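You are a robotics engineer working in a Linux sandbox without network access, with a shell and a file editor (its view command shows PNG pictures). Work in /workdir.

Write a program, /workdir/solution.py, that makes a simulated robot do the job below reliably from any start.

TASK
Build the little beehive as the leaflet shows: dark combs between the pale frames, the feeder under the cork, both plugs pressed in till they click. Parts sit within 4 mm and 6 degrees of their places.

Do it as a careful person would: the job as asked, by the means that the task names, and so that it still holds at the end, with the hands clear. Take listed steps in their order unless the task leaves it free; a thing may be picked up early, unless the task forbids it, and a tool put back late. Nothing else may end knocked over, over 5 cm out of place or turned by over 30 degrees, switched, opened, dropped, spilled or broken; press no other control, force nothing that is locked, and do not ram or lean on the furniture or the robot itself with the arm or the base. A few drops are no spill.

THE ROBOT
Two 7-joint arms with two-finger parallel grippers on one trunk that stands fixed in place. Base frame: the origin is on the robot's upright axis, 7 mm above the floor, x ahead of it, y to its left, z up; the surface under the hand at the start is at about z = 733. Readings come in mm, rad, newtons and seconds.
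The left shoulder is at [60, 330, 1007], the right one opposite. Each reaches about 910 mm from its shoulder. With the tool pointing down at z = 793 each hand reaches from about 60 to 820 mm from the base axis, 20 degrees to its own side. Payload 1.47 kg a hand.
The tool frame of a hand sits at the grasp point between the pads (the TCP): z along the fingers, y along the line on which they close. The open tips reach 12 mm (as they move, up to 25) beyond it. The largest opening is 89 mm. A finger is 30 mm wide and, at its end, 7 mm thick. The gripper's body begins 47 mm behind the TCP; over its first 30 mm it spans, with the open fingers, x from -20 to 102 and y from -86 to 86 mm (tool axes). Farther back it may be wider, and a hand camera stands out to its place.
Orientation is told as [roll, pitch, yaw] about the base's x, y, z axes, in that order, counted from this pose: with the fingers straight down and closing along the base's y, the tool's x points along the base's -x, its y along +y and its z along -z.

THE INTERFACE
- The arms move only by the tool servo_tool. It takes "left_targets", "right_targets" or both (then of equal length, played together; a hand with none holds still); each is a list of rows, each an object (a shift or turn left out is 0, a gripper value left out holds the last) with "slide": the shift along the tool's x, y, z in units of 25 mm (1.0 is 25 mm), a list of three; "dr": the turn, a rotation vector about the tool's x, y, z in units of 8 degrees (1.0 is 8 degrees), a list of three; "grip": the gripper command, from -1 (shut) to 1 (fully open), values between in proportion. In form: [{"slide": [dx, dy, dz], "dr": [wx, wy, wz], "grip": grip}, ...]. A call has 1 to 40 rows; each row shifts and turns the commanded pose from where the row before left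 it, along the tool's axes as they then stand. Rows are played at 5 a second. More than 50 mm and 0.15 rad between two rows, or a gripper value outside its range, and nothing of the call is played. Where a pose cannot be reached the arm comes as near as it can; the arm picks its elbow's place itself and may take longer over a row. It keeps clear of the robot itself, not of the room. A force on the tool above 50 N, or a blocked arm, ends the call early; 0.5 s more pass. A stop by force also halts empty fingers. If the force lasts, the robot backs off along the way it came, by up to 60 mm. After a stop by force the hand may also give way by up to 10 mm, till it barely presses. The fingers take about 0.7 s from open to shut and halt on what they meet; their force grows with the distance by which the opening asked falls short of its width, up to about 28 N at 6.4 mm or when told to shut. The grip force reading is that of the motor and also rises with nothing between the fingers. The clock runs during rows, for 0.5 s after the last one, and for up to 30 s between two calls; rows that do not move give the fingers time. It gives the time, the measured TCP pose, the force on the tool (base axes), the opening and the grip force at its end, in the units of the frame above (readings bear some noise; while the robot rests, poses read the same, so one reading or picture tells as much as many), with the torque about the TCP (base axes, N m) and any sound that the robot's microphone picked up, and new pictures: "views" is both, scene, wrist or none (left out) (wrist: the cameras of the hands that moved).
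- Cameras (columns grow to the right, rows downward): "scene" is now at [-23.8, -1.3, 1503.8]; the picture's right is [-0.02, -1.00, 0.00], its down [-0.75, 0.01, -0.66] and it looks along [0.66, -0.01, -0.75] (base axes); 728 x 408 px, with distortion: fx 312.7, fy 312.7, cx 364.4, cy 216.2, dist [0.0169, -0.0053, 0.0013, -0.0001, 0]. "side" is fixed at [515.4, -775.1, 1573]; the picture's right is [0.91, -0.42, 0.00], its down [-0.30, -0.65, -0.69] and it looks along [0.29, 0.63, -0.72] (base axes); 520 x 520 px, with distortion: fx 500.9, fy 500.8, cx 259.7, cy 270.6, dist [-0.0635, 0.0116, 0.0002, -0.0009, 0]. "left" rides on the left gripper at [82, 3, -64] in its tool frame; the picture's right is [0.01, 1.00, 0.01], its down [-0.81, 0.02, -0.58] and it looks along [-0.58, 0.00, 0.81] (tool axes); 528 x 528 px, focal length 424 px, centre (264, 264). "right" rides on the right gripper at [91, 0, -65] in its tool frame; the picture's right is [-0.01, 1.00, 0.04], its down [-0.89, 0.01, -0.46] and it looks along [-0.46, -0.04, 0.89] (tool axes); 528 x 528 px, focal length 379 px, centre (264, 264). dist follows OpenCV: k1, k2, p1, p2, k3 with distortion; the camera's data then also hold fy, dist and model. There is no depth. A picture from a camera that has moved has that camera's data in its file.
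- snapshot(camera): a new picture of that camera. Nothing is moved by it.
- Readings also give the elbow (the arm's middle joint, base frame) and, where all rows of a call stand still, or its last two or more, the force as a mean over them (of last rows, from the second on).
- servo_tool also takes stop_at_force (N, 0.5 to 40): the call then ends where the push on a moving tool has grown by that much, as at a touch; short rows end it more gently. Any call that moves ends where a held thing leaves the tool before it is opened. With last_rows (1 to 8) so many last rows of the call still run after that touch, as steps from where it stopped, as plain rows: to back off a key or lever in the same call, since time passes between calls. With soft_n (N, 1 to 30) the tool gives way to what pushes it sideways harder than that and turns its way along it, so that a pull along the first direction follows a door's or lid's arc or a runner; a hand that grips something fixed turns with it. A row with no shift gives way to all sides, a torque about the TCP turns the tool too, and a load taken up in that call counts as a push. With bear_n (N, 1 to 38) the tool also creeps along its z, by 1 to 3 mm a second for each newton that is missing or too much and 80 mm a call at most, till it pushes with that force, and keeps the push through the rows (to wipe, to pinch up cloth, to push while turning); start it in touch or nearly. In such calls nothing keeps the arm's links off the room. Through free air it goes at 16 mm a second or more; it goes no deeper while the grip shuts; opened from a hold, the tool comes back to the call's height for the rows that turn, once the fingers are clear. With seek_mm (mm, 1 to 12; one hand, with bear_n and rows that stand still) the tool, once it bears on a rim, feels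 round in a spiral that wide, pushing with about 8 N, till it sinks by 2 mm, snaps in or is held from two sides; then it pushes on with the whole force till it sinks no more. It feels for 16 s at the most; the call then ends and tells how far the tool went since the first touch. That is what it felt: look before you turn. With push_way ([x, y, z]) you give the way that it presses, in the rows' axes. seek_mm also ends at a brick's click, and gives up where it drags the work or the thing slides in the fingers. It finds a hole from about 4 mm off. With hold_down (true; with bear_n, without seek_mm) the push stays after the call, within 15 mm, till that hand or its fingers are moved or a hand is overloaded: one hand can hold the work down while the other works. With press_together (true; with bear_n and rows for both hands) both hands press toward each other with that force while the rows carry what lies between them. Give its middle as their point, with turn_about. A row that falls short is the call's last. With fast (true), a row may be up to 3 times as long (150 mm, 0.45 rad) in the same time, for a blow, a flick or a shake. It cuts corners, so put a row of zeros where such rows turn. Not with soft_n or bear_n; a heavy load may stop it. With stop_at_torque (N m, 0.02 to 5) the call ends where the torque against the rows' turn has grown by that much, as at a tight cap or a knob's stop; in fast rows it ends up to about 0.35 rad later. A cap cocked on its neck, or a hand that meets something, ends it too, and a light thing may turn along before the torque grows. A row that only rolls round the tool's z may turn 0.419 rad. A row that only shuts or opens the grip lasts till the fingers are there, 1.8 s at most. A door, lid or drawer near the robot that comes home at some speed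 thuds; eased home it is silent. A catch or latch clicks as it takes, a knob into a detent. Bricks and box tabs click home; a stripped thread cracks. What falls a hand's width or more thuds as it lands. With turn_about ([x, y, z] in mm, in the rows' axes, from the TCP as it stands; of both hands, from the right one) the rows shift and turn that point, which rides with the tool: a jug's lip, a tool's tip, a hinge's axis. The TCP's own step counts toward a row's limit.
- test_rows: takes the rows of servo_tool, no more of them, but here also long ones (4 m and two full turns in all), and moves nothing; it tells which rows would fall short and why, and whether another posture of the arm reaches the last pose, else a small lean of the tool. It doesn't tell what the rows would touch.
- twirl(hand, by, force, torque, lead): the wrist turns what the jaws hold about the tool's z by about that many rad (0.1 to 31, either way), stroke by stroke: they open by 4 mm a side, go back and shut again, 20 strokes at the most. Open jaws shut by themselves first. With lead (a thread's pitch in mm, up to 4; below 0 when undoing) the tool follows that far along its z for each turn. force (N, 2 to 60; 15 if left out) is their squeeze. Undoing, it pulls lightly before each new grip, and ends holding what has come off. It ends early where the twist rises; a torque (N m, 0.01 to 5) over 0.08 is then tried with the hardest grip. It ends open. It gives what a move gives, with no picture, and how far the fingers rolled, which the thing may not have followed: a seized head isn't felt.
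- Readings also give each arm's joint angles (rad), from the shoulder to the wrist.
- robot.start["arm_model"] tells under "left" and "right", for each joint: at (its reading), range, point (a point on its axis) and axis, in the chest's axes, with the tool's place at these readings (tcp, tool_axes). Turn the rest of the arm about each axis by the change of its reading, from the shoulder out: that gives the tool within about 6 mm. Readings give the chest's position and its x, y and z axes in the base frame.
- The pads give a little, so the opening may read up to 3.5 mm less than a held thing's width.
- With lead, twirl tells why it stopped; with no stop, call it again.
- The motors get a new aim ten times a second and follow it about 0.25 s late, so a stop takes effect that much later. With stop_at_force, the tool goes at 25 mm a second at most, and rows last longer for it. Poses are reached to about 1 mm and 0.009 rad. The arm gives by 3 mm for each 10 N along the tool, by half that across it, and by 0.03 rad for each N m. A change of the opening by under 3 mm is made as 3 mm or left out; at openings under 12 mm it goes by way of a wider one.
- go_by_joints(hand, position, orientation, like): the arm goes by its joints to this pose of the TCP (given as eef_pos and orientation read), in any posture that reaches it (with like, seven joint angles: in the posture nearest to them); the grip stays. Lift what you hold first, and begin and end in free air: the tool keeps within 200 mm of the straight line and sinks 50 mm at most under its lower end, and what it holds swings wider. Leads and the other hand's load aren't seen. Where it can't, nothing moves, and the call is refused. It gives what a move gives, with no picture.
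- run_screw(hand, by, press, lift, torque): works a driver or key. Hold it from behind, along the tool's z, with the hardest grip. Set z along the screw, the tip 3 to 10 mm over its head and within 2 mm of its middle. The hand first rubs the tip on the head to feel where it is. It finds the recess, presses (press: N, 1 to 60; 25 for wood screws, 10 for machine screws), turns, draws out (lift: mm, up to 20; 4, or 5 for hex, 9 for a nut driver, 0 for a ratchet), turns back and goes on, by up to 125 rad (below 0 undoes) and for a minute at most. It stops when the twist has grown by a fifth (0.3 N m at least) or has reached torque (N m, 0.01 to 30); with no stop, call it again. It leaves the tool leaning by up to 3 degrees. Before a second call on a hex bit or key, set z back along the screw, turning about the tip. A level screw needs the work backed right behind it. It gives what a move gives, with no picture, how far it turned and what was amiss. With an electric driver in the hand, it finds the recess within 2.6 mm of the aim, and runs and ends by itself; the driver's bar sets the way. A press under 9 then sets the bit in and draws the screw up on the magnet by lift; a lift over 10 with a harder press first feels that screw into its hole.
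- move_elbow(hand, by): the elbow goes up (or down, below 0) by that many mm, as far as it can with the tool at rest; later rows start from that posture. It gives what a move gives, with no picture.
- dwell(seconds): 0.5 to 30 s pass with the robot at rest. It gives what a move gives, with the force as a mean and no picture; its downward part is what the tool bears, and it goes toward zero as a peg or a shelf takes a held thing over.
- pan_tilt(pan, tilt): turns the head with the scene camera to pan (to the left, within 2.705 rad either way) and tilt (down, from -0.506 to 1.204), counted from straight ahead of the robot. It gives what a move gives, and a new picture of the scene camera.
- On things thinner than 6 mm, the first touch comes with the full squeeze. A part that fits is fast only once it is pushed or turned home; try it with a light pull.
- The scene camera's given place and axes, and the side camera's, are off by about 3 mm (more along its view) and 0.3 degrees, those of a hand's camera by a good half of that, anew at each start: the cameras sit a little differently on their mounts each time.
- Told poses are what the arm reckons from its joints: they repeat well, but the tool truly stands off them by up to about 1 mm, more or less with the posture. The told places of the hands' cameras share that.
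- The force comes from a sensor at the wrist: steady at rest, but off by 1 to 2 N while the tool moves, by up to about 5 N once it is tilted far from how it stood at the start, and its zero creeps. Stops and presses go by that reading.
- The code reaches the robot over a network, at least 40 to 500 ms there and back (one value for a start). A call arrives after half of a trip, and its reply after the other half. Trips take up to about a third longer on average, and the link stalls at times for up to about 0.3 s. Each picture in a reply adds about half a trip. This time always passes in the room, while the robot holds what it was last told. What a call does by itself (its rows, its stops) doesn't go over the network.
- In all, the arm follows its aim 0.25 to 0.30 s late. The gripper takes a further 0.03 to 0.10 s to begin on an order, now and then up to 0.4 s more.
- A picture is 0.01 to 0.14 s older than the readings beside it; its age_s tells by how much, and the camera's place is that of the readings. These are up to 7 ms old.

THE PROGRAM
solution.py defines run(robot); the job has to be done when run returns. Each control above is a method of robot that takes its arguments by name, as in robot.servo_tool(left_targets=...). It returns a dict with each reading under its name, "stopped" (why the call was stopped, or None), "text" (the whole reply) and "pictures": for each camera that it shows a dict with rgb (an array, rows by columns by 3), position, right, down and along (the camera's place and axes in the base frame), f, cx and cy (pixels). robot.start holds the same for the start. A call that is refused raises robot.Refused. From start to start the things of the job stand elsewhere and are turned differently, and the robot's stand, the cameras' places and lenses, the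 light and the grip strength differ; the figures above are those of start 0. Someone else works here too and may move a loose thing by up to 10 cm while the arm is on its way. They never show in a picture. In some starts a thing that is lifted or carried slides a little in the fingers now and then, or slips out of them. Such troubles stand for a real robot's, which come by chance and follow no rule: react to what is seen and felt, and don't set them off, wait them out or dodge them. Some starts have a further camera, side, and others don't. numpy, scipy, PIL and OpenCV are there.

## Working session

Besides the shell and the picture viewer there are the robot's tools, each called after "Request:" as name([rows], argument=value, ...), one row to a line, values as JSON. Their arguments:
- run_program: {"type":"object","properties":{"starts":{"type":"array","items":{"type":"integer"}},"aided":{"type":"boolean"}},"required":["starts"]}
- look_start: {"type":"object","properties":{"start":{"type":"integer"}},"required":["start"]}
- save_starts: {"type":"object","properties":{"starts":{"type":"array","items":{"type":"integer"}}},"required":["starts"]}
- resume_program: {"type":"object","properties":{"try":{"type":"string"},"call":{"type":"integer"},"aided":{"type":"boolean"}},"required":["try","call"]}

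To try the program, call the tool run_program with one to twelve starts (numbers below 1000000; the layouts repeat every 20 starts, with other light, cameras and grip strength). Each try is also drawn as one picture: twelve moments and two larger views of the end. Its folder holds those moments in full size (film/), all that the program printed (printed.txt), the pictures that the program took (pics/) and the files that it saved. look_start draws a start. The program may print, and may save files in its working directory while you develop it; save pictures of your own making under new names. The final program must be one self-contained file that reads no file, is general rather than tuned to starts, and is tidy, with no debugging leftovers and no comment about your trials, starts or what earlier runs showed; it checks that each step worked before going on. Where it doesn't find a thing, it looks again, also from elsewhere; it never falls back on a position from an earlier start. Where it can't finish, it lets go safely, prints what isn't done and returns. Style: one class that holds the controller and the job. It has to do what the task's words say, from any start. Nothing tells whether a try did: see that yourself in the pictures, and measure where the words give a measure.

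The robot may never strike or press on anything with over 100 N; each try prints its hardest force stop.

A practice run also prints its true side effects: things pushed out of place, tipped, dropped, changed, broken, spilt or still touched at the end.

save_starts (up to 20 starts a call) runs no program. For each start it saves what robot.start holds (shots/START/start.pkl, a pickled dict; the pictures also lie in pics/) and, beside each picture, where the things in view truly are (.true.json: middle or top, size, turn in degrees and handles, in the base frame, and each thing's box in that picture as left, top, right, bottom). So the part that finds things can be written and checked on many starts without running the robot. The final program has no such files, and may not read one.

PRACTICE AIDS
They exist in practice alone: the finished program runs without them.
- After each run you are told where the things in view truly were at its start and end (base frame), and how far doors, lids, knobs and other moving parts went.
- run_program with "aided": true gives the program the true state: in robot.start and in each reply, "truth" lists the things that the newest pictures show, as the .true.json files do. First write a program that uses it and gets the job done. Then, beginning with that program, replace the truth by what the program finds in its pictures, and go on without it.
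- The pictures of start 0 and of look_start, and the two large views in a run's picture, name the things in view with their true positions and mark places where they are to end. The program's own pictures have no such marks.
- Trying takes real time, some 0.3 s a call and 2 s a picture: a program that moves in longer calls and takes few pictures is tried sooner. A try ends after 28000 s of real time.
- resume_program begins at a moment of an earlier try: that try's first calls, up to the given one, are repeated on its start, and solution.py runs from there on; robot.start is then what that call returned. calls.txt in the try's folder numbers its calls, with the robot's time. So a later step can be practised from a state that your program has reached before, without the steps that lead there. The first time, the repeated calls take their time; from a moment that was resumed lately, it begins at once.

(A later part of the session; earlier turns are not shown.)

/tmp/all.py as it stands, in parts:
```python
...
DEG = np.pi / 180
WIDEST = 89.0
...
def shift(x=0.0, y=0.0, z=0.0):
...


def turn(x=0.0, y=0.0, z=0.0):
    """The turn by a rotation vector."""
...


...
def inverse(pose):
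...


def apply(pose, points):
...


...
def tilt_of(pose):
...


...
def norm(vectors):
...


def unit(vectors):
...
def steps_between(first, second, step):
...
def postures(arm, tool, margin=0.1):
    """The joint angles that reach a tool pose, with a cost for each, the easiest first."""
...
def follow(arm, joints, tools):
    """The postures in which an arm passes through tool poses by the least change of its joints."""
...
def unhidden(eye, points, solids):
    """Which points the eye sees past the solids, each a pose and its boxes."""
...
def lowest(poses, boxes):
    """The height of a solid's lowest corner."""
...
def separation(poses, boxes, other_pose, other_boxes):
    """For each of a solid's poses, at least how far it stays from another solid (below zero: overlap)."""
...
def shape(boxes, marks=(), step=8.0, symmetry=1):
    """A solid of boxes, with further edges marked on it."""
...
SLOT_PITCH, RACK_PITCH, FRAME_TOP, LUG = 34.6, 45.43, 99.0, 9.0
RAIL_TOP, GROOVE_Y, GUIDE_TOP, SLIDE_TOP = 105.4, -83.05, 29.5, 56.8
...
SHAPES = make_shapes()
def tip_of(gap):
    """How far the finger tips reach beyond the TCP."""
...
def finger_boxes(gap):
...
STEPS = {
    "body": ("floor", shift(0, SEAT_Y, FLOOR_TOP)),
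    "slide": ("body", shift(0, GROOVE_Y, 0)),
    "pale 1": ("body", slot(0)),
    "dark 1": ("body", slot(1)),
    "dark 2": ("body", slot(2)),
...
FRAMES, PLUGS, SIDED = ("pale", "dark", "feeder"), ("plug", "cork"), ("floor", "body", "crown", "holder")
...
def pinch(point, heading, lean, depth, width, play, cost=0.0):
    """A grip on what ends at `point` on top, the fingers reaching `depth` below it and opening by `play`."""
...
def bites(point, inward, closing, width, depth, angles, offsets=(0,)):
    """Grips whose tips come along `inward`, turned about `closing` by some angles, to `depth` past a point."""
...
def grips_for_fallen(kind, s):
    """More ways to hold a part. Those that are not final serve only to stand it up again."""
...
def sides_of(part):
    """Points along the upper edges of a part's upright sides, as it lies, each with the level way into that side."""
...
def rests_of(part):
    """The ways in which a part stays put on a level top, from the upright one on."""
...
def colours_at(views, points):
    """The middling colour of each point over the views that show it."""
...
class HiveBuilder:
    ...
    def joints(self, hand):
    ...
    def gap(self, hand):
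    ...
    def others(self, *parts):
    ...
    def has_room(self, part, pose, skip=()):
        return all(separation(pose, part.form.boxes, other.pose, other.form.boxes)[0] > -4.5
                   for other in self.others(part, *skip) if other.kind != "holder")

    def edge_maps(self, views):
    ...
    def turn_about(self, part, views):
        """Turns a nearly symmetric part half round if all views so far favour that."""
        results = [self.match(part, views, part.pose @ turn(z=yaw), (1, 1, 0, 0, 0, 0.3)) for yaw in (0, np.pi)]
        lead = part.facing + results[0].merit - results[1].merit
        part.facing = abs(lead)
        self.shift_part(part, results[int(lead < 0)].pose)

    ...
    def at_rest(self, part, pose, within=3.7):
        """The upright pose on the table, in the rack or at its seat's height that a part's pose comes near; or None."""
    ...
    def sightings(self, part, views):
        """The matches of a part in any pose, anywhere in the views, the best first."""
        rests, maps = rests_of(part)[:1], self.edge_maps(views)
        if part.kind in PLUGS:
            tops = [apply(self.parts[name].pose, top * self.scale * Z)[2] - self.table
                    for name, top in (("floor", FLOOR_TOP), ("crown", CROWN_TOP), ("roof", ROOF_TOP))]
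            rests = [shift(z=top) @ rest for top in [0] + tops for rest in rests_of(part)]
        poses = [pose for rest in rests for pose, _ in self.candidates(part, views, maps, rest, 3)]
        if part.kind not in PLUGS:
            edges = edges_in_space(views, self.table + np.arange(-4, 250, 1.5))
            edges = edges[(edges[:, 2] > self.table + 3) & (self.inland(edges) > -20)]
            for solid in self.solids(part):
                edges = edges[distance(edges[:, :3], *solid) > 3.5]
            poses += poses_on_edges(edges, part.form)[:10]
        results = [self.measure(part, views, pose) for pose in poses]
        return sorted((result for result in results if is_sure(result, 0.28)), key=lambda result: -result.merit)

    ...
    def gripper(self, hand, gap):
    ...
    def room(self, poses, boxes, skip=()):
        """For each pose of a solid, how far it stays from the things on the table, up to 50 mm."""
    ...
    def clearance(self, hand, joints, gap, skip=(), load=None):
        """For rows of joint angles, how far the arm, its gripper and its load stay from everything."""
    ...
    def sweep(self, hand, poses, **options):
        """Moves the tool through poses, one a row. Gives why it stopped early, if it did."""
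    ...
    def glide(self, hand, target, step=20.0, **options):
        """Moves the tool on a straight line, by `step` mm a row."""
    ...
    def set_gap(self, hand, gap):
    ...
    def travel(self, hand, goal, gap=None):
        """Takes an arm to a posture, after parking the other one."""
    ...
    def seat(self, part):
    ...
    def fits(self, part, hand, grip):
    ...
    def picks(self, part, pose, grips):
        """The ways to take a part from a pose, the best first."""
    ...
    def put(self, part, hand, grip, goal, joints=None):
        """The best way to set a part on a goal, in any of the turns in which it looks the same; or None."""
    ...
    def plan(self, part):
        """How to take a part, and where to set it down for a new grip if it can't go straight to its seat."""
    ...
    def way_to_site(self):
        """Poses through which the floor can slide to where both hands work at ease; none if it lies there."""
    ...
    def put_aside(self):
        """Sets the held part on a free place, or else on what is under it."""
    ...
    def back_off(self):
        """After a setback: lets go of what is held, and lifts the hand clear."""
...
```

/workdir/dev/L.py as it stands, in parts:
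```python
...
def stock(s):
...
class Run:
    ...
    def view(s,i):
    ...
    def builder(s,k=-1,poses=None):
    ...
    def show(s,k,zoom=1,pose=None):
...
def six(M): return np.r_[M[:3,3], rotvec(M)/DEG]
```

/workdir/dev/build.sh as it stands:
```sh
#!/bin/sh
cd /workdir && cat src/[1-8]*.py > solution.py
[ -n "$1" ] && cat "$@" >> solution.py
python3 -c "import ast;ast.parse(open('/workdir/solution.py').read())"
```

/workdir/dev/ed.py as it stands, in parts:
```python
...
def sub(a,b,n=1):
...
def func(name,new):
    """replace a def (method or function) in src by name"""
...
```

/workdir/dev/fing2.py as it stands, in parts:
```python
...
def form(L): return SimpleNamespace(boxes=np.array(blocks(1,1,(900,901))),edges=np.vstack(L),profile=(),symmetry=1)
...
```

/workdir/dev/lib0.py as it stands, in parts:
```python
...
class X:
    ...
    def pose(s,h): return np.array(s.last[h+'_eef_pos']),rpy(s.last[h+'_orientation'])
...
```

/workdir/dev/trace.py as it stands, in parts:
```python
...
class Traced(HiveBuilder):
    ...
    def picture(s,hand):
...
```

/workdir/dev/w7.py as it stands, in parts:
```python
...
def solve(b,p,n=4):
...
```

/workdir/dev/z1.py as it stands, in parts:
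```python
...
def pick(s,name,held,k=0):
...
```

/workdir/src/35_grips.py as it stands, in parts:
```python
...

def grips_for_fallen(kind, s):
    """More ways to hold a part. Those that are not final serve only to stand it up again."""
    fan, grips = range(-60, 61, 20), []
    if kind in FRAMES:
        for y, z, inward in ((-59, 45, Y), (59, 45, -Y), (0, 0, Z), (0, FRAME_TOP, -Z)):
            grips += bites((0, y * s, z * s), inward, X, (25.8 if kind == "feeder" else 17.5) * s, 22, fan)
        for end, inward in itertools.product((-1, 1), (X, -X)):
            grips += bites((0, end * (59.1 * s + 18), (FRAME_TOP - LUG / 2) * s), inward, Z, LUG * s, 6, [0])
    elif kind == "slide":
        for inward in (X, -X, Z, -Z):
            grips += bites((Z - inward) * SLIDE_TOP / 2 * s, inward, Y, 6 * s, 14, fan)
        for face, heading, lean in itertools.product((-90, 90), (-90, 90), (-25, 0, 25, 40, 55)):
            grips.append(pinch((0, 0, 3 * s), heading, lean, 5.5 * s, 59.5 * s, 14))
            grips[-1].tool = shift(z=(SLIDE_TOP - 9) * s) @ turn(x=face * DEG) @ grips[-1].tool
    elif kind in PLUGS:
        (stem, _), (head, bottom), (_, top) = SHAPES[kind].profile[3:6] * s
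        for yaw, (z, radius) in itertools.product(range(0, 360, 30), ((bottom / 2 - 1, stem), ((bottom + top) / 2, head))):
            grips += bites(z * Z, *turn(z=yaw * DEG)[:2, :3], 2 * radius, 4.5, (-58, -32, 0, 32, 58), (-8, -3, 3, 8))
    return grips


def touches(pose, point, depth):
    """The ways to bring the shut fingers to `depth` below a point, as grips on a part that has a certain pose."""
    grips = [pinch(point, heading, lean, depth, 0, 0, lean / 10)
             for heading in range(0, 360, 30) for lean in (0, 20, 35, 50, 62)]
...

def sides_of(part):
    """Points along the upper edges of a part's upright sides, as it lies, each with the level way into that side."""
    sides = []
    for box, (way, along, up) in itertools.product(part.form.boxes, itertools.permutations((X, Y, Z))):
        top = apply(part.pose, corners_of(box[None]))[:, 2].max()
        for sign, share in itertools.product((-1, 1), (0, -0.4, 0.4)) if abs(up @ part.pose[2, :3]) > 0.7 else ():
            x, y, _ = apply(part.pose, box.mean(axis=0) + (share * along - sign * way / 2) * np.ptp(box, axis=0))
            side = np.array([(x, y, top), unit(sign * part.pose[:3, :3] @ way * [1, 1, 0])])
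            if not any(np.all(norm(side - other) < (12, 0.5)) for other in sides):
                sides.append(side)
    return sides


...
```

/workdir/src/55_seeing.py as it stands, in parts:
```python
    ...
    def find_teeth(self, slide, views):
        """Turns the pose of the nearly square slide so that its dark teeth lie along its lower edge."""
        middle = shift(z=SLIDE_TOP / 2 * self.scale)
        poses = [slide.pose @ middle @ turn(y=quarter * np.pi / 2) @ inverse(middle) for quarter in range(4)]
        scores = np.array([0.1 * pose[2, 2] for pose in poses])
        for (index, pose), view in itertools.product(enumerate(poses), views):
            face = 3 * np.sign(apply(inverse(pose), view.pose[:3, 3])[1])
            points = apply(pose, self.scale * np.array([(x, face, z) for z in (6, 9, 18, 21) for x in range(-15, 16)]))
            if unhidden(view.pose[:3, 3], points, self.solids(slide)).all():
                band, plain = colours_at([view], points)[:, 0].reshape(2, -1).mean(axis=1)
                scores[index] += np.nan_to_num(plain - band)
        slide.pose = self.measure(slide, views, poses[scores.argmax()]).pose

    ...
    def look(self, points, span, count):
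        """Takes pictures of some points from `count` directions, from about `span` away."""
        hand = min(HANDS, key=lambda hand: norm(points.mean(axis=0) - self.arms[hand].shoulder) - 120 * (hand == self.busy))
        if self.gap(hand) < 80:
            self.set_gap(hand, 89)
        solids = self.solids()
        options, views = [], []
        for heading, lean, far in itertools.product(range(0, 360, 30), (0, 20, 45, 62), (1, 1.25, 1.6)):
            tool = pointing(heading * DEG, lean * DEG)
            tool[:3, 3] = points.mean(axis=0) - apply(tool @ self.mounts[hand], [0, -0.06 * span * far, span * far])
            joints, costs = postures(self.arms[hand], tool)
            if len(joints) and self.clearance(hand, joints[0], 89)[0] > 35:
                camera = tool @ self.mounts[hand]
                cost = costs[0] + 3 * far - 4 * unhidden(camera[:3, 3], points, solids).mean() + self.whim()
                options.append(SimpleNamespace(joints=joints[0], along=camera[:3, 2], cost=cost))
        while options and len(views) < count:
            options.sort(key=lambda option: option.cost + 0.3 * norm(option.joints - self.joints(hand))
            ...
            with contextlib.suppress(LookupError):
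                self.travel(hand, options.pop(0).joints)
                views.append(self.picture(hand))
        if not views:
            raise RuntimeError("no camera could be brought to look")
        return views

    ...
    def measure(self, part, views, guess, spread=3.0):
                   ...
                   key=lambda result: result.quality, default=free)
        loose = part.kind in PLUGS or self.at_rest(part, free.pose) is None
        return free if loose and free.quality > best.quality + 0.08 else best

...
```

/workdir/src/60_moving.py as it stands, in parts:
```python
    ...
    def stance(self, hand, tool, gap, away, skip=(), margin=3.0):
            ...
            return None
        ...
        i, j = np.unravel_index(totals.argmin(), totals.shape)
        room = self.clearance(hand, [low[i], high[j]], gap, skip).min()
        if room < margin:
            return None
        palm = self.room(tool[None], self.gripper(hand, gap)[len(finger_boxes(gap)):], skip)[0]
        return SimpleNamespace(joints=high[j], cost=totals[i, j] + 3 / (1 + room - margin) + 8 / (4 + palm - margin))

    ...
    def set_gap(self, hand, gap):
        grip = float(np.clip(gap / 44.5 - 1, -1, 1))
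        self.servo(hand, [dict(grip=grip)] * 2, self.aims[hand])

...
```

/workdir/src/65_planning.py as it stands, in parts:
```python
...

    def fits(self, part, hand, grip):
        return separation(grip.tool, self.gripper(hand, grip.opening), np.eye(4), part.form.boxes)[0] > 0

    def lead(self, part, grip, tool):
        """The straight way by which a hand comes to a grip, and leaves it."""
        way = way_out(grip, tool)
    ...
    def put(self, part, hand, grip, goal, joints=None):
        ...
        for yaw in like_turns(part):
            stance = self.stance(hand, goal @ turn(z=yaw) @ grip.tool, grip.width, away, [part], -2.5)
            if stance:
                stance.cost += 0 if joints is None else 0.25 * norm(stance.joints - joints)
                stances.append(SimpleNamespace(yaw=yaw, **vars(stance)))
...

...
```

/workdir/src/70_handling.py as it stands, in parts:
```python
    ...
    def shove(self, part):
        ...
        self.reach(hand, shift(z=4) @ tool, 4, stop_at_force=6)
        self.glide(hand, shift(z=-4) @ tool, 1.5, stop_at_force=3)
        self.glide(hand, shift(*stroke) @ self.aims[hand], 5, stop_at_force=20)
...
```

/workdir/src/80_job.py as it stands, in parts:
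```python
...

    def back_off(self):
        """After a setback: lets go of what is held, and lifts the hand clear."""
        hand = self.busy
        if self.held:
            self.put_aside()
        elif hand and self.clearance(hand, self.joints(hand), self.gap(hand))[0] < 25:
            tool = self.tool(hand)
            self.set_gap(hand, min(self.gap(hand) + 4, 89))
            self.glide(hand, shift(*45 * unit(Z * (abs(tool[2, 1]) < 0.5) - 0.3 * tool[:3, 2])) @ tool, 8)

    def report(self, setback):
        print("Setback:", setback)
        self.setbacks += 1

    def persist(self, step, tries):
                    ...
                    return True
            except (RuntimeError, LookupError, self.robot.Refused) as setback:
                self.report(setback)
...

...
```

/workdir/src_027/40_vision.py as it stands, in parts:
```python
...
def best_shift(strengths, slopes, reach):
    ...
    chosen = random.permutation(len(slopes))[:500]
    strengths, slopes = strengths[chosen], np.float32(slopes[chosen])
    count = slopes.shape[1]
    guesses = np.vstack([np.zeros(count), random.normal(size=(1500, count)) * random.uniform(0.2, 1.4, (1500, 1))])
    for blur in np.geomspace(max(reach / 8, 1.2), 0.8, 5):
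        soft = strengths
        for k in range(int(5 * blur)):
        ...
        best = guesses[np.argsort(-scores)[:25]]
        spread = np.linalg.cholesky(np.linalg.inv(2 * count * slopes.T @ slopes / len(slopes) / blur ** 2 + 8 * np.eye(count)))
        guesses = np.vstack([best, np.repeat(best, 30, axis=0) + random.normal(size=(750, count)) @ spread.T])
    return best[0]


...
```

```bash
cd /workdir && cp -r src src_032 && cd dev && cat > /tmp/e.py <<'E'
from ed import *
sub('''        spread = np.linalg.cholesky(np.linalg.inv(2 * count * slopes.T @ slopes / len(slopes) / blur ** 2 + 8 * np.eye(count)))
''','''        spread = np.linalg.cholesky(np.linalg.inv(stiffness / blur ** 2 + 8 * np.eye(count)))
''')
sub('''    strengths, slopes = strengths[chosen], np.float32(slopes[chosen])
    count = slopes.shape[1]
''','''    count = slopes.shape[1]
    stiffness = 2 * count * slopes.T @ slopes / len(slopes)
    strengths, slopes = strengths[chosen], np.float32(slopes[chosen])
''')
func('bites','''def bites(point, inward, closing, width, depth, angles=(0,), offsets=(0,), cost=1.0):
    """Grips whose tips come along `inward`, turned about `closing` by some angles, to `depth` past a point."""
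    grips = []
    for angle, offset, side in itertools.product(angles, offsets, (-1, 1)):
        tool = shift(*point)
        tool[:3, :3] = np.transpose([np.cross(side * closing, inward), side * closing, inward])
        grips.append(SimpleNamespace(tool=tool @ turn(y=angle * DEG) @ shift(offset, 0, depth - tip_of(width)),
                                     width=width, opening=width + 14, final=False, cost=cost))
    return grips
''')
func('grips_for_fallen','''def grips_for_fallen(kind, s):
    """More ways to hold a part. Those that are not final serve only to stand it up again."""
    fan, grips = range(-60, 61, 20), []
    if kind in FRAMES:
        for y, z, inward in ((-59, 45, Y), (59, 45, -Y), (0, 0, Z), (0, FRAME_TOP, -Z)):
            grips += bites((0, y * s, z * s), inward, X, (25.8 if kind == "feeder" else 17.5) * s, 22, fan)
        for end, face, (lean, beyond) in itertools.product((Y, -Y), (X, -X), ((-18, 18), (0, 18), (16, 21), (32, 26))):
            grips += bites(end * (59.1 * s + beyond) + (FRAME_TOP - LUG / 2) * s * Z,
                           unit(face + end * np.tan(lean * DEG)), Z, LUG * s, 6 - abs(lean) / 5, cost=1 + abs(lean) / 15)
    elif kind == "slide":
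        for inward in (X, -X, Z, -Z):
            grips += bites((Z - inward) * SLIDE_TOP / 2 * s, inward, Y, 6 * s, 14, fan)
        for quarter, face, heading, lean in itertools.product(range(4), (-90, 90), (-90, 90), (-25, 0, 25, 40, 55)):
            grip = pinch((0, 0, 3 * s), heading, lean, 5.5 * s, (59.5, SLIDE_TOP)[quarter % 2] * s, 14)
            edge = shift(z=SLIDE_TOP / 2 * s) @ turn(y=quarter * np.pi / 2) @ shift(z=19.4 * s)
            grip.tool, grip.final = edge @ turn(x=face * DEG) @ grip.tool, quarter == 0
            grips.append(grip)
    elif kind in PLUGS:
        (stem, _), (head, neck), (_, top) = SHAPES[kind].profile[3:6] * s
        for yaw, (z, radius) in itertools.product(range(0, 360, 30), ((neck / 2 - 1, stem), ((neck + top) / 2, head))):
            grips += bites(z * Z, *turn(z=yaw * DEG)[:2, :3], 2 * radius, 4.5,
                           (-58, -32, 0, 32, 58), (-12, -8, -3, 3, 8, 12))
    return grips
''')
func('sides_of','''def sides_of(part):
    """Points along the upper edges of a part's upright sides, as it lies, each with the level way into that side."""
    sides = []
    for box, (way, along, up) in itertools.product(part.form.boxes, itertools.permutations((X, Y, Z))):
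        rise = up @ part.pose[2, :3]
        for sign, share in itertools.product((-1, 1), (0, -0.4, 0.4)) if abs(rise) > 0.7 else ():
            point = box.mean(axis=0) + (share * along + (np.sign(rise) * up - sign * way) / 2) * np.ptp(box, axis=0)
            side = np.array([apply(part.pose, point), unit(sign * part.pose[:3, :3] @ way * [1, 1, 0])])
            if not any(np.all(norm(side - other) < (12, 0.5)) for other in sides):
                sides.append(side)
    return sides
''')
func('fits','''    def fits(self, part, hand, grip):
        """Whether a hand can come to a grip and shut without meeting the part elsewhere."""
        boxes = np.vstack([self.gripper(hand, grip.opening), finger_boxes(min(grip.width + 5, grip.opening))])
        return separation(grip.tool, boxes, np.eye(4), part.form.boxes)[0] > 0
''')
sub('''        room = self.clearance(hand, [low[i], high[j]], gap, skip).min()
        if room < margin:
            return None
''','''        room = np.min(self.clearance(hand, [low[i], high[j]], gap, skip) - [0, 12])
        if room < margin:
            return None
''')
sub('''            stance = self.stance(hand, goal @ turn(z=yaw) @ grip.tool, grip.width, away, [part], -2.5)
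            if stance:
''','''            tool = goal @ turn(z=yaw) @ grip.tool
            stance = self.stance(hand, tool, grip.width, away, [part], -2.5)
            if stance and (grip.final or self.stance(hand, tool, grip.width, -56 * tool[:3, 2], [part], -2.5)):
''')
sub('''        self.glide(hand, shift(z=-4) @ tool, 1.5, stop_at_force=3)''','''        self.glide(hand, shift(z=-8) @ tool, 1.5, stop_at_force=3)''')
func('back_off','''    def back_off(self):
        """After a setback: lets go of what is held, and draws the hand out the way that has most room."""
        hand = self.busy
        if self.held:
            self.put_aside()
        elif hand and self.clearance(hand, self.joints(hand), self.gap(hand))[0] < 20:
            self.set_gap(hand, self.gap(hand) + 4)
            tool = self.tool(hand)
            ways = [unit(up * (Z - tool[2, 1] * tool[:3, 1]) - back * tool[:3, 2]) for up, back in ((3, 1), (1, 0), (0, 1))]
            paths = [steps_between(tool, shift(*45 * way) @ tool, 8) for way in ways + [Z]]
            rooms = [self.clearance(hand, follow(self.arms[hand], self.joints(hand), path), self.gap(hand))
                     for path in paths]
            self.sweep(hand, paths[np.argmax([3 * room.min() + room[-1] for room in rooms])])
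''')
sub('''        if self.gap(hand) < 80:
            self.set_gap(hand, 89)
        solids = self.solids()
''','''        solids = self.solids()
''')
sub('''                self.travel(hand, options.pop(0).joints)
                views.append(self.picture(hand))
''','''                self.travel(hand, options.pop(0).joints)
                if self.gap(hand) < WIDEST - 9:
                    self.set_gap(hand, WIDEST)
                views.append(self.picture(hand))
''')
sub('self.clearance(hand, joints[0], 89)[0] > 35','self.clearance(hand, joints[0], WIDEST)[0] > 35')
sub('grip = float(np.clip(gap / 44.5 - 1, -1, 1))','grip = float(np.clip(2 * gap / WIDEST - 1, -1, 1))')
sub('''        loose = part.kind in PLUGS or self.at_rest(part, free.pose) is None
''','''        loose = part.name not in self.built and (part.kind in PLUGS or self.at_rest(part, free.pose) is None)
''')
sub('except (RuntimeError, LookupError, self.robot.Refused) as setback:','except (RuntimeError, LookupError, ValueError, self.robot.Refused) as setback:')
E
python /tmp/e.py 2>&1 || PYTHONPATH=. python /tmp/e.py; cat ed.py; tail -12 trace.py
```

```text
Traceback (most recent call last):
  File "/tmp/e.py", line 1, in <module>
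    from ed import *
ModuleNotFoundError: No module named 'ed'
import glob
def sub(a,b,n=1):
    hits=[(f,open(f).read()) for f in sorted(glob.glob('/workdir/src/*.py'))+['/workdir/dev/trace.py']]
    c=sum(s.count(a) for f,s in hits)
    assert c==n,(c,a)
    for f,s in hits:
        if a in s: open(f,'w').write(s.replace(a,b))
def func(name,new):
    """replace a def (method or function) in src by name"""
    import re
    done=0
    for f in sorted(glob.glob('/workdir/src/*.py')):
        L=open(f).read().split('\n')
        for i,l in enumerate(L):
            m=re.match(r'( {0,4})def '+name+r'\(',l)
            if m:
                ind=len(m.group(1)); j=i+1
                while j<len(L) and (not L[j].strip() or len(L[j])-len(L[j].lstrip())>ind): j+=1
                while not L[j-1].strip(): j-=1
                new_l=new.strip('\n').split('\n') if new.strip() else []
                L[i:j+(0 if new_l else 1)]=new_l; open(f,'w').write('\n'.join(L)); done+=1; break
    assert done==1,(name,done)
        t=time.time(); p=super().low_path(goal); h=s.held.hand
        s.pred=p and follow(s.arms[h],s.joints(h),p)[-1]
        s.log(' PATH',*((len(p),f'top {max(x[2,3] for x in p)-max(p[0][2,3],p[-1][2,3]):.0f}',f'dq {abs(s.pred-goal).max():.2f}') if p else ('NOPATH',)),f'{time.time()-t:.1f}s'); return p
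    def carry(s,goal):
        super().carry(goal)
        if s.pred is not None: s.log(' PRED',(s.joints(s.held.hand)-s.pred)*10)
    def dump(s): pickle.dump(dict(vs=s.vs,ms=s.ms,states=s.states+[s.state()]),open('trace.pkl','wb'))
def run(robot):
    b=Traced(robot); t0=time.time()
    try: b.build()
    except Exception: print(traceback.format_exc()[-600:]); b.log(traceback.format_exc())
    b.dump(); print(f"t {b.reading['time']:.0f} real {time.time()-t0:.0f} calls {b.calls} pics {len(b.vs)}")
```

```bash
cd /workdir/dev && cat > /tmp/e.py <<'E'
from ed import *
sub('''                   for other in self.others(part, *skip) if other.kind != "holder")''','''                   for other in self.others(*self.company(part), *skip) if other.kind != "holder")''')
func('shift_part','''    def company(self, part):
        """What moves as one with a part."""
        return [self.parts[name] for name in self.built] if part.name in self.built else [part]

    def shift_part(self, part, pose):
        change = pose @ inverse(part.pose)
        for other in self.company(part):
            other.pose = change @ other.pose
''')
sub('''        rests, maps = rests_of(part)[:1], self.edge_maps(views)
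''','''        rests, maps = [shift(z=(part.name in self.built) * (part.pose[2, 3] - self.table))], self.edge_maps(views)
''')
sub('''            for solid in self.solids(part):
                edges = edges''','''            for solid in self.solids(*self.company(part)):
                edges = edges''')
E
PYTHONPATH=. python /tmp/e.py; cat > y2.py <<'E'
from L import *
r=Run('032_start10'); k=450; m=r.ms[k]; print(m['name'],m['views'])
i=[j for j,s in enumerate(r.states) if s['call']<=612][-1]
b=r.builder(i,poses=m['poses']); p=b.parts['body']; print(b.built)
vs=[r.view(j) for j in m['views']]
for x in b.sightings(p,vs)[:4]: print(x.quality,x.weakest,six(x.pose),b.has_room(p,x.pose))
print(six(p.pose))
E
python y2.py; cat w7.py
```

```text
body [229, 230, 231, 232, 233, 234]
['floor', 'body', 'slide', 'pale 1', 'dark 1', 'dark 2', 'dark 3']
0.508148277684395 0.4610906095977399 [ 536.72   74.38  767.05   -0.     -0.   -119.16] True
0.5043265283547788 0.45478866634287074 [ 536.54   74.46  767.05   -0.     -0.   -119.14] True
0.4949297493774342 0.44599750254093173 [536.76  74.36 767.05   0.     0.    60.82] True
0.48868380786782045 0.45853741527291814 [536.35  74.59 767.05   0.     0.    60.81] True
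[ 495.17   11.78  767.05   -0.     -0.   -112.39]
from L import *
def fake(b):
    b.travel=b.servo=b.set_gap=b.bear=lambda *a,**k:None
    b.aims={h:np.eye(4) for h in HANDS}; b.trail=[]
    def glide(h,t,*a,**k): b.aims[h]=t; b.trail.append((h,t))
    b.glide=b.reach=glide; b.tool=lambda h:b.aims[h]
_g=grips_for
import L; L.grips_for=lambda k,s:[g for g in _g(k,s) if g.width<70]
def solve(b,p,n=4):
    fake(b); out=[]
    for _ in range(n):
        t=time.time(); pick,spot=b.plan(p); c=apply(p.pose,bounds(p.form.boxes).mean(0)); at=f'({c[0]:.0f},{c[1]:.0f},{yaw_of(p.pose)/DEG:.0f})'
        if pick: out.append(at+f' pick {pick.hand} {pick.cost:.1f} w{pick.grip.width:.0f} lean {180-tilt_of(p.pose@pick.grip.tool)/DEG:.0f} {spot is None}'); break
        try: b.shove(p)
        except RuntimeError as e: out.append(at+str(e)); break
        h,T=b.trail[-5]; out.append(at+f' shove {h[0]} from {T[:3,3].round()} lean {180-tilt_of(T)/DEG:.0f} {time.time()-t:.0f}s')
    return out
if __name__=='__main__':
  for s in sys.argv[1:]:
    if s=='f':
        r=Run('027_start65'); b=r.builder(); print(s,*solve(b,b.parts['pale 2']),flush=True); continue
    b=stock(s); st=b.way_to_site()
    if st: b.parts['floor'].pose=st[-1]
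    for n in list(STEPS)[:-1]: b.parts[n].pose=b.seat(b.parts[n]); b.built.append(n)
    print(s,round(b.scale,3),*solve(b,b.parts['roof']),flush=True)
```

```bash
cd /workdir/dev && cat > y3.py <<'E'
from w7 import *
for a in sys.argv[1:]:
    tag,name,call=a.split(','); r=Run(tag)
    i=[j for j,s in enumerate(r.states) if s['call']<int(call)][-1]
    calls=[r.vs[m['views'][-1]]['call'] for m in r.ms]
    m=[m for m,c in zip(r.ms,calls) if c<=int(call)][-1]
    b=r.builder(i,poses=m['poses']); b.setbacks=1; p=b.parts[name]; t=time.time()
    print(a,f'tilt {tilt_of(p.pose)/DEG:.0f}',*solve(b,p,3),f'{time.time()-t:.0f}s',flush=True)
E
(python y3.py "032_start1,dark 3,309" "032_start6,slide,184" "032_start6,slide,458" "032_start10,slide,132" "032_start10,slide,176" "032_start14,cork,892" > /tmp/a.txt 2>&1 & python y3.py "032_start7,dark 3,409" "032_start7,feeder,807" "032_start13,cork,810" "032_start14,cork,685" "032_start1,cork,656" "032_start13,pale 1,219" "032_start7,dark 1,228" > /tmp/b.txt 2>&1; wait); cat /tmp/a.txt /tmp/b.txt
```

```text
032_start1,dark 3,309 tilt 92 (650,18,144)no hand can get at the dark 3 15s
032_start6,slide,184 tilt 94 (579,-8,-72) shove l from [537.   4. 775.] lean 35 8s (596,-2,-93) pick left 2.7 w57 lean 25 False 11s
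032_start6,slide,458 tilt 90 (559,7,-5) shove r from [579. -29. 772.] lean 35 7s (562,25,16) pick left 3.1 w57 lean 25 False 9s
032_start10,slide,132 tilt 0 (446,162,-167) shove l from [493. 176. 820.] lean 20 8s (394,154,-133) pick left 1.0 w57 lean 8 True 8s
032_start10,slide,176 tilt 90 (439,194,-79) pick left 2.6 w55 lean 25 False 5s
032_start14,cork,892 tilt 97 (397,305,-121) pick left 1.4 w34 lean 25 False 42s
032_start7,dark 3,409 tilt 86 (752,39,-19) pick right 3.9 w9 lean 44 False 2s
032_start7,feeder,807 tilt 88 (671,-95,-12) shove l from [722. -19. 790.] lean 20 14s (668,-115,-22) pick right 5.3 w9 lean 11 False 16s
032_start13,cork,810 tilt 179 (455,161,-166) pick left 1.6 w24 lean 57 False 25s
032_start14,cork,685 tilt 149 (547,315,-7) pick left 2.0 w34 lean 14 False 23s
032_start1,cork,656 tilt 179 (519,132,33) pick left 1.7 w24 lean 59 False 16s
032_start13,pale 1,219 tilt 179 (303,-179,88) shove r from [ 294. -150.  848.] lean 0 30s (388,-289,81) pick right 1.4 w18 lean 20 False 33s
032_start7,dark 1,228 tilt 38 (447,-0,-174)no hand can get at the dark 1 18s
```

```bash
cd /workdir/dev && cat > /tmp/e.py <<'E'
from ed import *
sub('''        (stem, _), (head, neck), (_, top) = SHAPES[kind].profile[3:6] * s
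        for yaw, (z, radius) in itertools.product(range(0, 360, 30), ((neck / 2 - 1, stem), ((neck + top) / 2, head))):
            grips += bites(z * Z, *turn(z=yaw * DEG)[:2, :3], 2 * radius, 4.5,
''','''        (radius, neck), (_, top) = SHAPES[kind].profile[4:6] * s
        for yaw in range(0, 360, 30):
            grips += bites((neck + top) / 2 * Z, *turn(z=yaw * DEG)[:2, :3], 2 * radius, 4.5,
''')
E
PYTHONPATH=. python /tmp/e.py; cat > y4.py <<'E'
from L import *
ims=[]
for a in sys.argv[1:]:
    tag,name,call=a.split(','); r=Run(tag)
    k=[k for k,m in enumerate(r.ms) if r.vs[m['views'][-1]]['call']<=int(call) and m['name']==name][-1]
    ims+=(r.show(k)*2)[:2]
while len(ims)%4 and len(ims)>4: ims.append(ims[0]*0)
cv2.imwrite('../v/a.png',np.vstack([np.hstack(ims[i:i+4]) for i in range(0,len(ims),4)]))
E
python y4.py "032_start7,dark 1,228" "032_start10,slide,132"; python y3.py "032_start13,cork,810" "032_start9,plug,549"
```

```text
032_start13,cork,810 tilt 179 (455,161,-166) pick left 2.2 w34 lean 57 False 19s
032_start9,plug,549 tilt 180 (469,340,162) shove l from [469. 312. 779.] lean 0 28s (479,369,168) shove l from [482. 340. 779.] lean 0 29s (466,396,162) shove l from [466. 424. 779.] lean 0 30s 87s
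```

View /workdir/v/a.png

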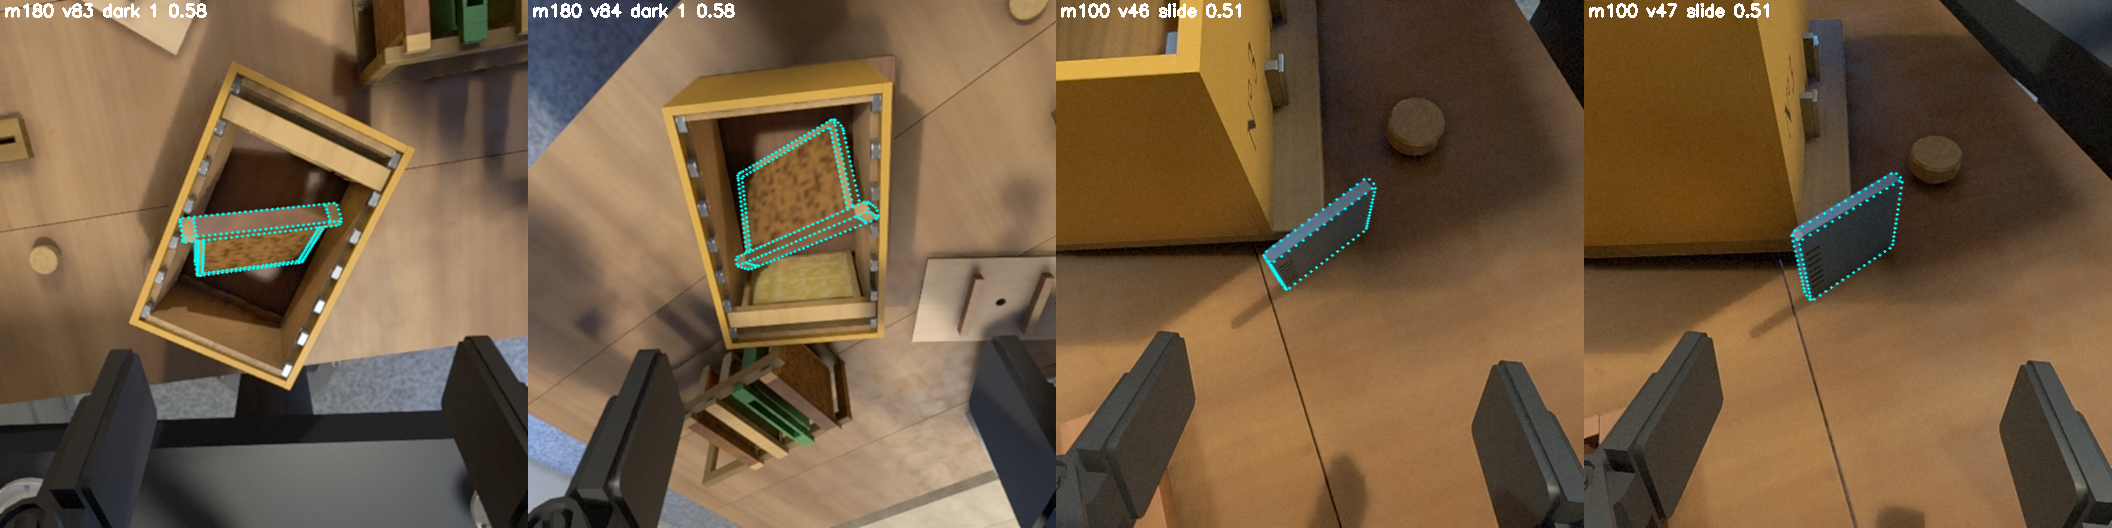

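```bash
cd /workdir/dev && cat > /tmp/e.py <<'E'
from ed import *
sub('''        (radius, neck), (_, top) = SHAPES[kind].profile[4:6] * s
        for yaw in range(0, 360, 30):
            grips += bites((neck + top) / 2 * Z, *turn(z=yaw * DEG)[:2, :3], 2 * radius, 4.5,
''','''        (stem, _), (head, neck), (_, top) = SHAPES[kind].profile[3:6] * s
        rings = [((neck + top) / 2, head)] + [(neck / 2 - 1, stem)] * (kind == "plug")
        for yaw, (z, radius) in itertools.product(range(0, 360, 30), rings):
            grips += bites(z * Z, *turn(z=yaw * DEG)[:2, :3], 2 * radius, 4.5,
''')
sub('''        for y, z, inward in ((-59, 45, Y), (59, 45, -Y), (0, 0, Z), (0, FRAME_TOP, -Z)):
            grips += bites((0, y * s, z * s), inward, X, (25.8 if kind == "feeder" else 17.5) * s, 22, fan)
''','''        for inward, share in itertools.product((Y, -Y, Z, -Z), (0, -0.7, 0.7)):
            point = (Z - inward + share * np.cross(X, inward)) * [0, 59, FRAME_TOP / 2]
            grips += bites(point * s, inward, X, (25.8 if kind == "feeder" else 17.5) * s, 20, fan, cost=1 + abs(share))
''')
E
PYTHONPATH=. python /tmp/e.py; cat > y5.py <<'E'
from L import *
for tag,call in (('032_start10',132),('032_start10',176),('032_start3',132),('032_start4',137),('032_start6',184)):
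    r=Run(tag); k=[k for k,m in enumerate(r.ms) if r.vs[m['views'][-1]]['call']<=call and m['name']=='slide'][-1]; m=r.ms[k]
    b=r.builder(poses=m['poses']); slide=b.parts['slide']; views=[r.view(i) for i in m['views']]; self=b
    middle = shift(z=SLIDE_TOP / 2 * self.scale)
    poses = [m['pose'] @ middle @ turn(y=quarter * np.pi / 2) @ inverse(middle) for quarter in range(4)]
    A=np.zeros((4,len(views))); B=A.copy()
    for (index, pose), (j,view) in itertools.product(enumerate(poses), enumerate(views)):
        face = 3 * np.sign(apply(inverse(pose), view.pose[:3, 3])[1])
        points = apply(pose, self.scale * np.array([(x, face, z) for z in (6, 9, 18, 21) for x in range(-15, 16)]))
        if unhidden(view.pose[:3, 3], points, self.solids(slide)).all():
            c=colours_at([view], points)[:, 0].reshape(2, -1); A[index,j]=c[1].mean()-c[0].mean(); d=np.abs(c[:,2:]-c[:,:-2]).mean(1); B[index,j]=d[0]-d[1]
    print(tag,call,A.sum(1),B.sum(1),[t['tilt'] for t in views[0].truth if 'slide' in t['name']])
    if call==132 and '10' in tag: print(A,B,sep='\n')
E
python y5.py;  python y3.py "032_start7,dark 1,228" "032_start13,pale 1,219"
```

```text
032_start10 132 [ 0.24  0.18 -0.18  0.19] [ 0.02  0.16  0.   -0.02] [90]
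[[ 0.08  0.08  0.    0.08]
 [ 0.03  0.05  0.03  0.06]
 [ 0.01 -0.03 -0.05 -0.11]
 [ 0.04  0.01  0.05  0.09]]
[[ 0.01  0.    0.    0.01]
 [ 0.04  0.11  0.01  0.01]
 [ 0.01 -0.   -0.   -0.  ]
 [-0.   -0.    0.   -0.01]]
032_start10 176 [ 0.6  -0.11  0.28  0.15] [ 0.87 -0.    0.03  0.04] [90]
032_start3 132 [ 0.97 -0.2  -0.08  0.21] [ 1.36 -0.    0.02  0.03] [90]
032_start4 137 [ 0.79 -0.    0.18 -0.03] [ 0.82  0.    0.1  -0.01] [76]
032_start6 184 [1.36 1.29 0.07 0.44] [ 0.07  1.41 -0.    0.02] [90]
032_start7,dark 1,228 tilt 38 (447,-0,-174)no hand can get at the dark 1 18s
032_start13,pale 1,219 tilt 179 (303,-179,88) pick left 3.1 w18 lean 20 False 4s
```

```bash
cd /workdir/dev && cat > /tmp/e.py <<'E'
from ed import *
sub('scores = np.array([0.1 * pose[2, 2] for pose in poses])','scores = np.array([0.02 * pose[2, 2] for pose in poses])')
sub('''                band, plain = colours_at([view], points)[:, 0].reshape(2, -1).mean(axis=1)
                scores[index] += np.nan_to_num(plain - band)
''','''                light = colours_at([view], points)[:, 0].reshape(2, -1)
                striped, plain = np.abs(light[:, 2:] - light[:, :-2]).mean(axis=1)
                scores[index] += np.nan_to_num(striped - plain)
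''')
sub('so that its dark teeth lie','so that its teeth lie')
E
PYTHONPATH=. python /tmp/e.py; cat > y6.py <<'E'
from w7 import *
def case(a):
    tag,name,call=a.split(','); r=Run(tag)
    i=[j for j,s in enumerate(r.states) if s['call']<int(call)][-1]
    calls=[r.vs[m['views'][-1]]['call'] for m in r.ms]
    m=[m for m,c in zip(r.ms,calls) if c<=int(call)][-1]
    b=r.builder(i,poses=m['poses']); b.setbacks=1; return b,b.parts[name]
if __name__=='__main__':
  b,p=case(sys.argv[1]); G=b.grips(p); print(len(G),len(b.picks(p,p.pose,G)),p.pose[2,:3],b.table)
  out=[]
  for h,g in G:
    T=p.pose@g.tool
    if T[2,2]<0.2 and lowest(T,b.gripper(h,g.opening))>b.table:
        R={o.name:separation(T,b.gripper(h,g.opening),o.pose,o.form.boxes)[0] for o in b.others(p)}; n=min(R,key=R.get)
        k=np.argmin([separation(T,x[None],b.parts[n].pose,b.parts[n].form.boxes)[0] for x in b.gripper(h,g.opening)])
        out.append((round(R[n],1),n,k,h,g.tool[:3,3],round(180-tilt_of(T)/DEG),len(postures(b.arms[h],T)[0])))
  for o in sorted(out,key=lambda o:-o[0])[:8]: print(*o)
E
python y6.py "032_start7,dark 1,228"; python y6.py "032_start1,dark 3,309"
```

```text
384 0 [ 0.55 -0.26  0.79] 740.1311584748245
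-2.8 body 8 left [ -0.    -4.05 114.63] 33 44
-2.8 body 8 right [ -0.    -4.05 114.63] 33 42
-3.5 pale 1 8 left [ -0.    -2.46 113.89] 34 40
-3.5 pale 1 8 right [ -0.    -2.46 113.89] 34 44
-5.7 pale 1 8 left [ -0.    -1.24 113.04] 35 37
-5.7 pale 1 8 right [ -0.    -1.24 113.04] 35 45
-6.5 pale 1 8 left [  0.     1.24 113.04] 40 0
-6.5 pale 1 8 right [  0.     1.24 113.04] 40 46
376 0 [-1.   -0.04 -0.03] 737.5593586415406
-18.9 roof 1 left [-18.46 -76.76  93.96] 3 49
-18.9 roof 1 right [-18.46 -76.76  93.96] 3 0
-18.9 roof 0 left [-18.46 -76.76  93.96] 3 49
-18.9 roof 0 right [-18.46 -76.76  93.96] 3 0
-21.0 roof 1 left [-20.82 -73.79  93.96] 18 50
-21.0 roof 1 right [-20.82 -73.79  93.96] 18 44
-21.0 roof 0 left [-20.82 -73.79  93.96] 18 49
-21.0 roof 0 right [-20.82 -73.79  93.96] 18 30
```

```bash
cd /workdir/dev && cat > nom.py <<'E'
from L import *
for s in sys.argv[1:]:
    b=stock(s); st=b.way_to_site(); out=[]
    if st:
        f=b.parts['floor']; ok=any(b.put(f,p.hand,p.grip,st[-1]) for p in b.picks(f,f.pose,b.grips(f))); f.pose=st[-1]; out.append('floor'+('' if ok else ' NONE'))
    for n in STEPS:
        p=b.parts[n]; pick,spot=b.plan(p)
        if pick is None or spot is not None or pick.cost>3.5: out.append(f"{n}:{'NONE' if pick is None else round(pick.cost,1)}{'' if spot is None else ' via'}")
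        p.pose=b.seat(p); b.built.append(n)
    print(s,*out,flush=True)
E
ls stock; (python nom.py 40 41 42 43 44 45 46 47 48 49 > /tmp/a.txt 2>&1 & python nom.py 50 51 52 53 54 55 56 57 58 59 > /tmp/b.txt 2>&1; wait); cat /tmp/a.txt /tmp/b.txt
```

```text
0.pkl
1.pkl
10.pkl
11.pkl
12.pkl
13.pkl
14.pkl
15.pkl
16.pkl
17.pkl
18.pkl
19.pkl
2.pkl
3.pkl
4.pkl
5.pkl
6.pkl
7.pkl
8.pkl
9.pkl
Traceback (most recent call last):
  File "/workdir/dev/nom.py", line 3, in <module>
    b=stock(s); st=b.way_to_site(); out=[]
  File "/workdir/dev/L.py", line 84, in stock
    st,B=pickle.load(open(f'/workdir/dev/stock/{s}.pkl','rb')); b=HiveBuilder(SimpleNamespace(start=st)); b.__dict__.update(B)
                     ~~~~^^^^^^^^^^^^^^^^^^^^^^^^^^^^^^^^^^^^
FileNotFoundError: [Errno 2] No such file or directory: '/workdir/dev/stock/40.pkl'
Traceback (most recent call last):
  File "/workdir/dev/nom.py", line 3, in <module>
    b=stock(s); st=b.way_to_site(); out=[]
  File "/workdir/dev/L.py", line 84, in stock
    st,B=pickle.load(open(f'/workdir/dev/stock/{s}.pkl','rb')); b=HiveBuilder(SimpleNamespace(start=st)); b.__dict__.update(B)
                     ~~~~^^^^^^^^^^^^^^^^^^^^^^^^^^^^^^^^^^^^
FileNotFoundError: [Errno 2] No such file or directory: '/workdir/dev/stock/50.pkl'
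```

```bash
cd /workdir/dev && (python nom.py 0 1 2 3 4 5 6 7 8 9 > /tmp/a.txt 2>&1 & python nom.py 10 11 12 13 14 15 16 17 18 19 > /tmp/b.txt 2>&1; wait); cat /tmp/a.txt /tmp/b.txt
```

```text
0 floor
1 floor
2 floor cork:7.6 via
3 floor
4 floor
5 floor
6 floor body:4.1
7 floor body:3.5
8 floor body:4.3 crown:4.6 roof:4.6
9 floor body:3.7
10 floor
11 floor roof:4.8
12 floor cork:7.5 via
13 floor cork:4.9
14 floor
15 floor roof:6.5 via
16 floor roof:5.5 via
17 floor body:4.2 roof:5.1
18 floor body:4.1
19
```

```bash
cd /workdir
sh dev/build.sh dev/trace.py && python -c "import ast;ast.parse(open('solution.py').read())"
```

```text
(no output)
```

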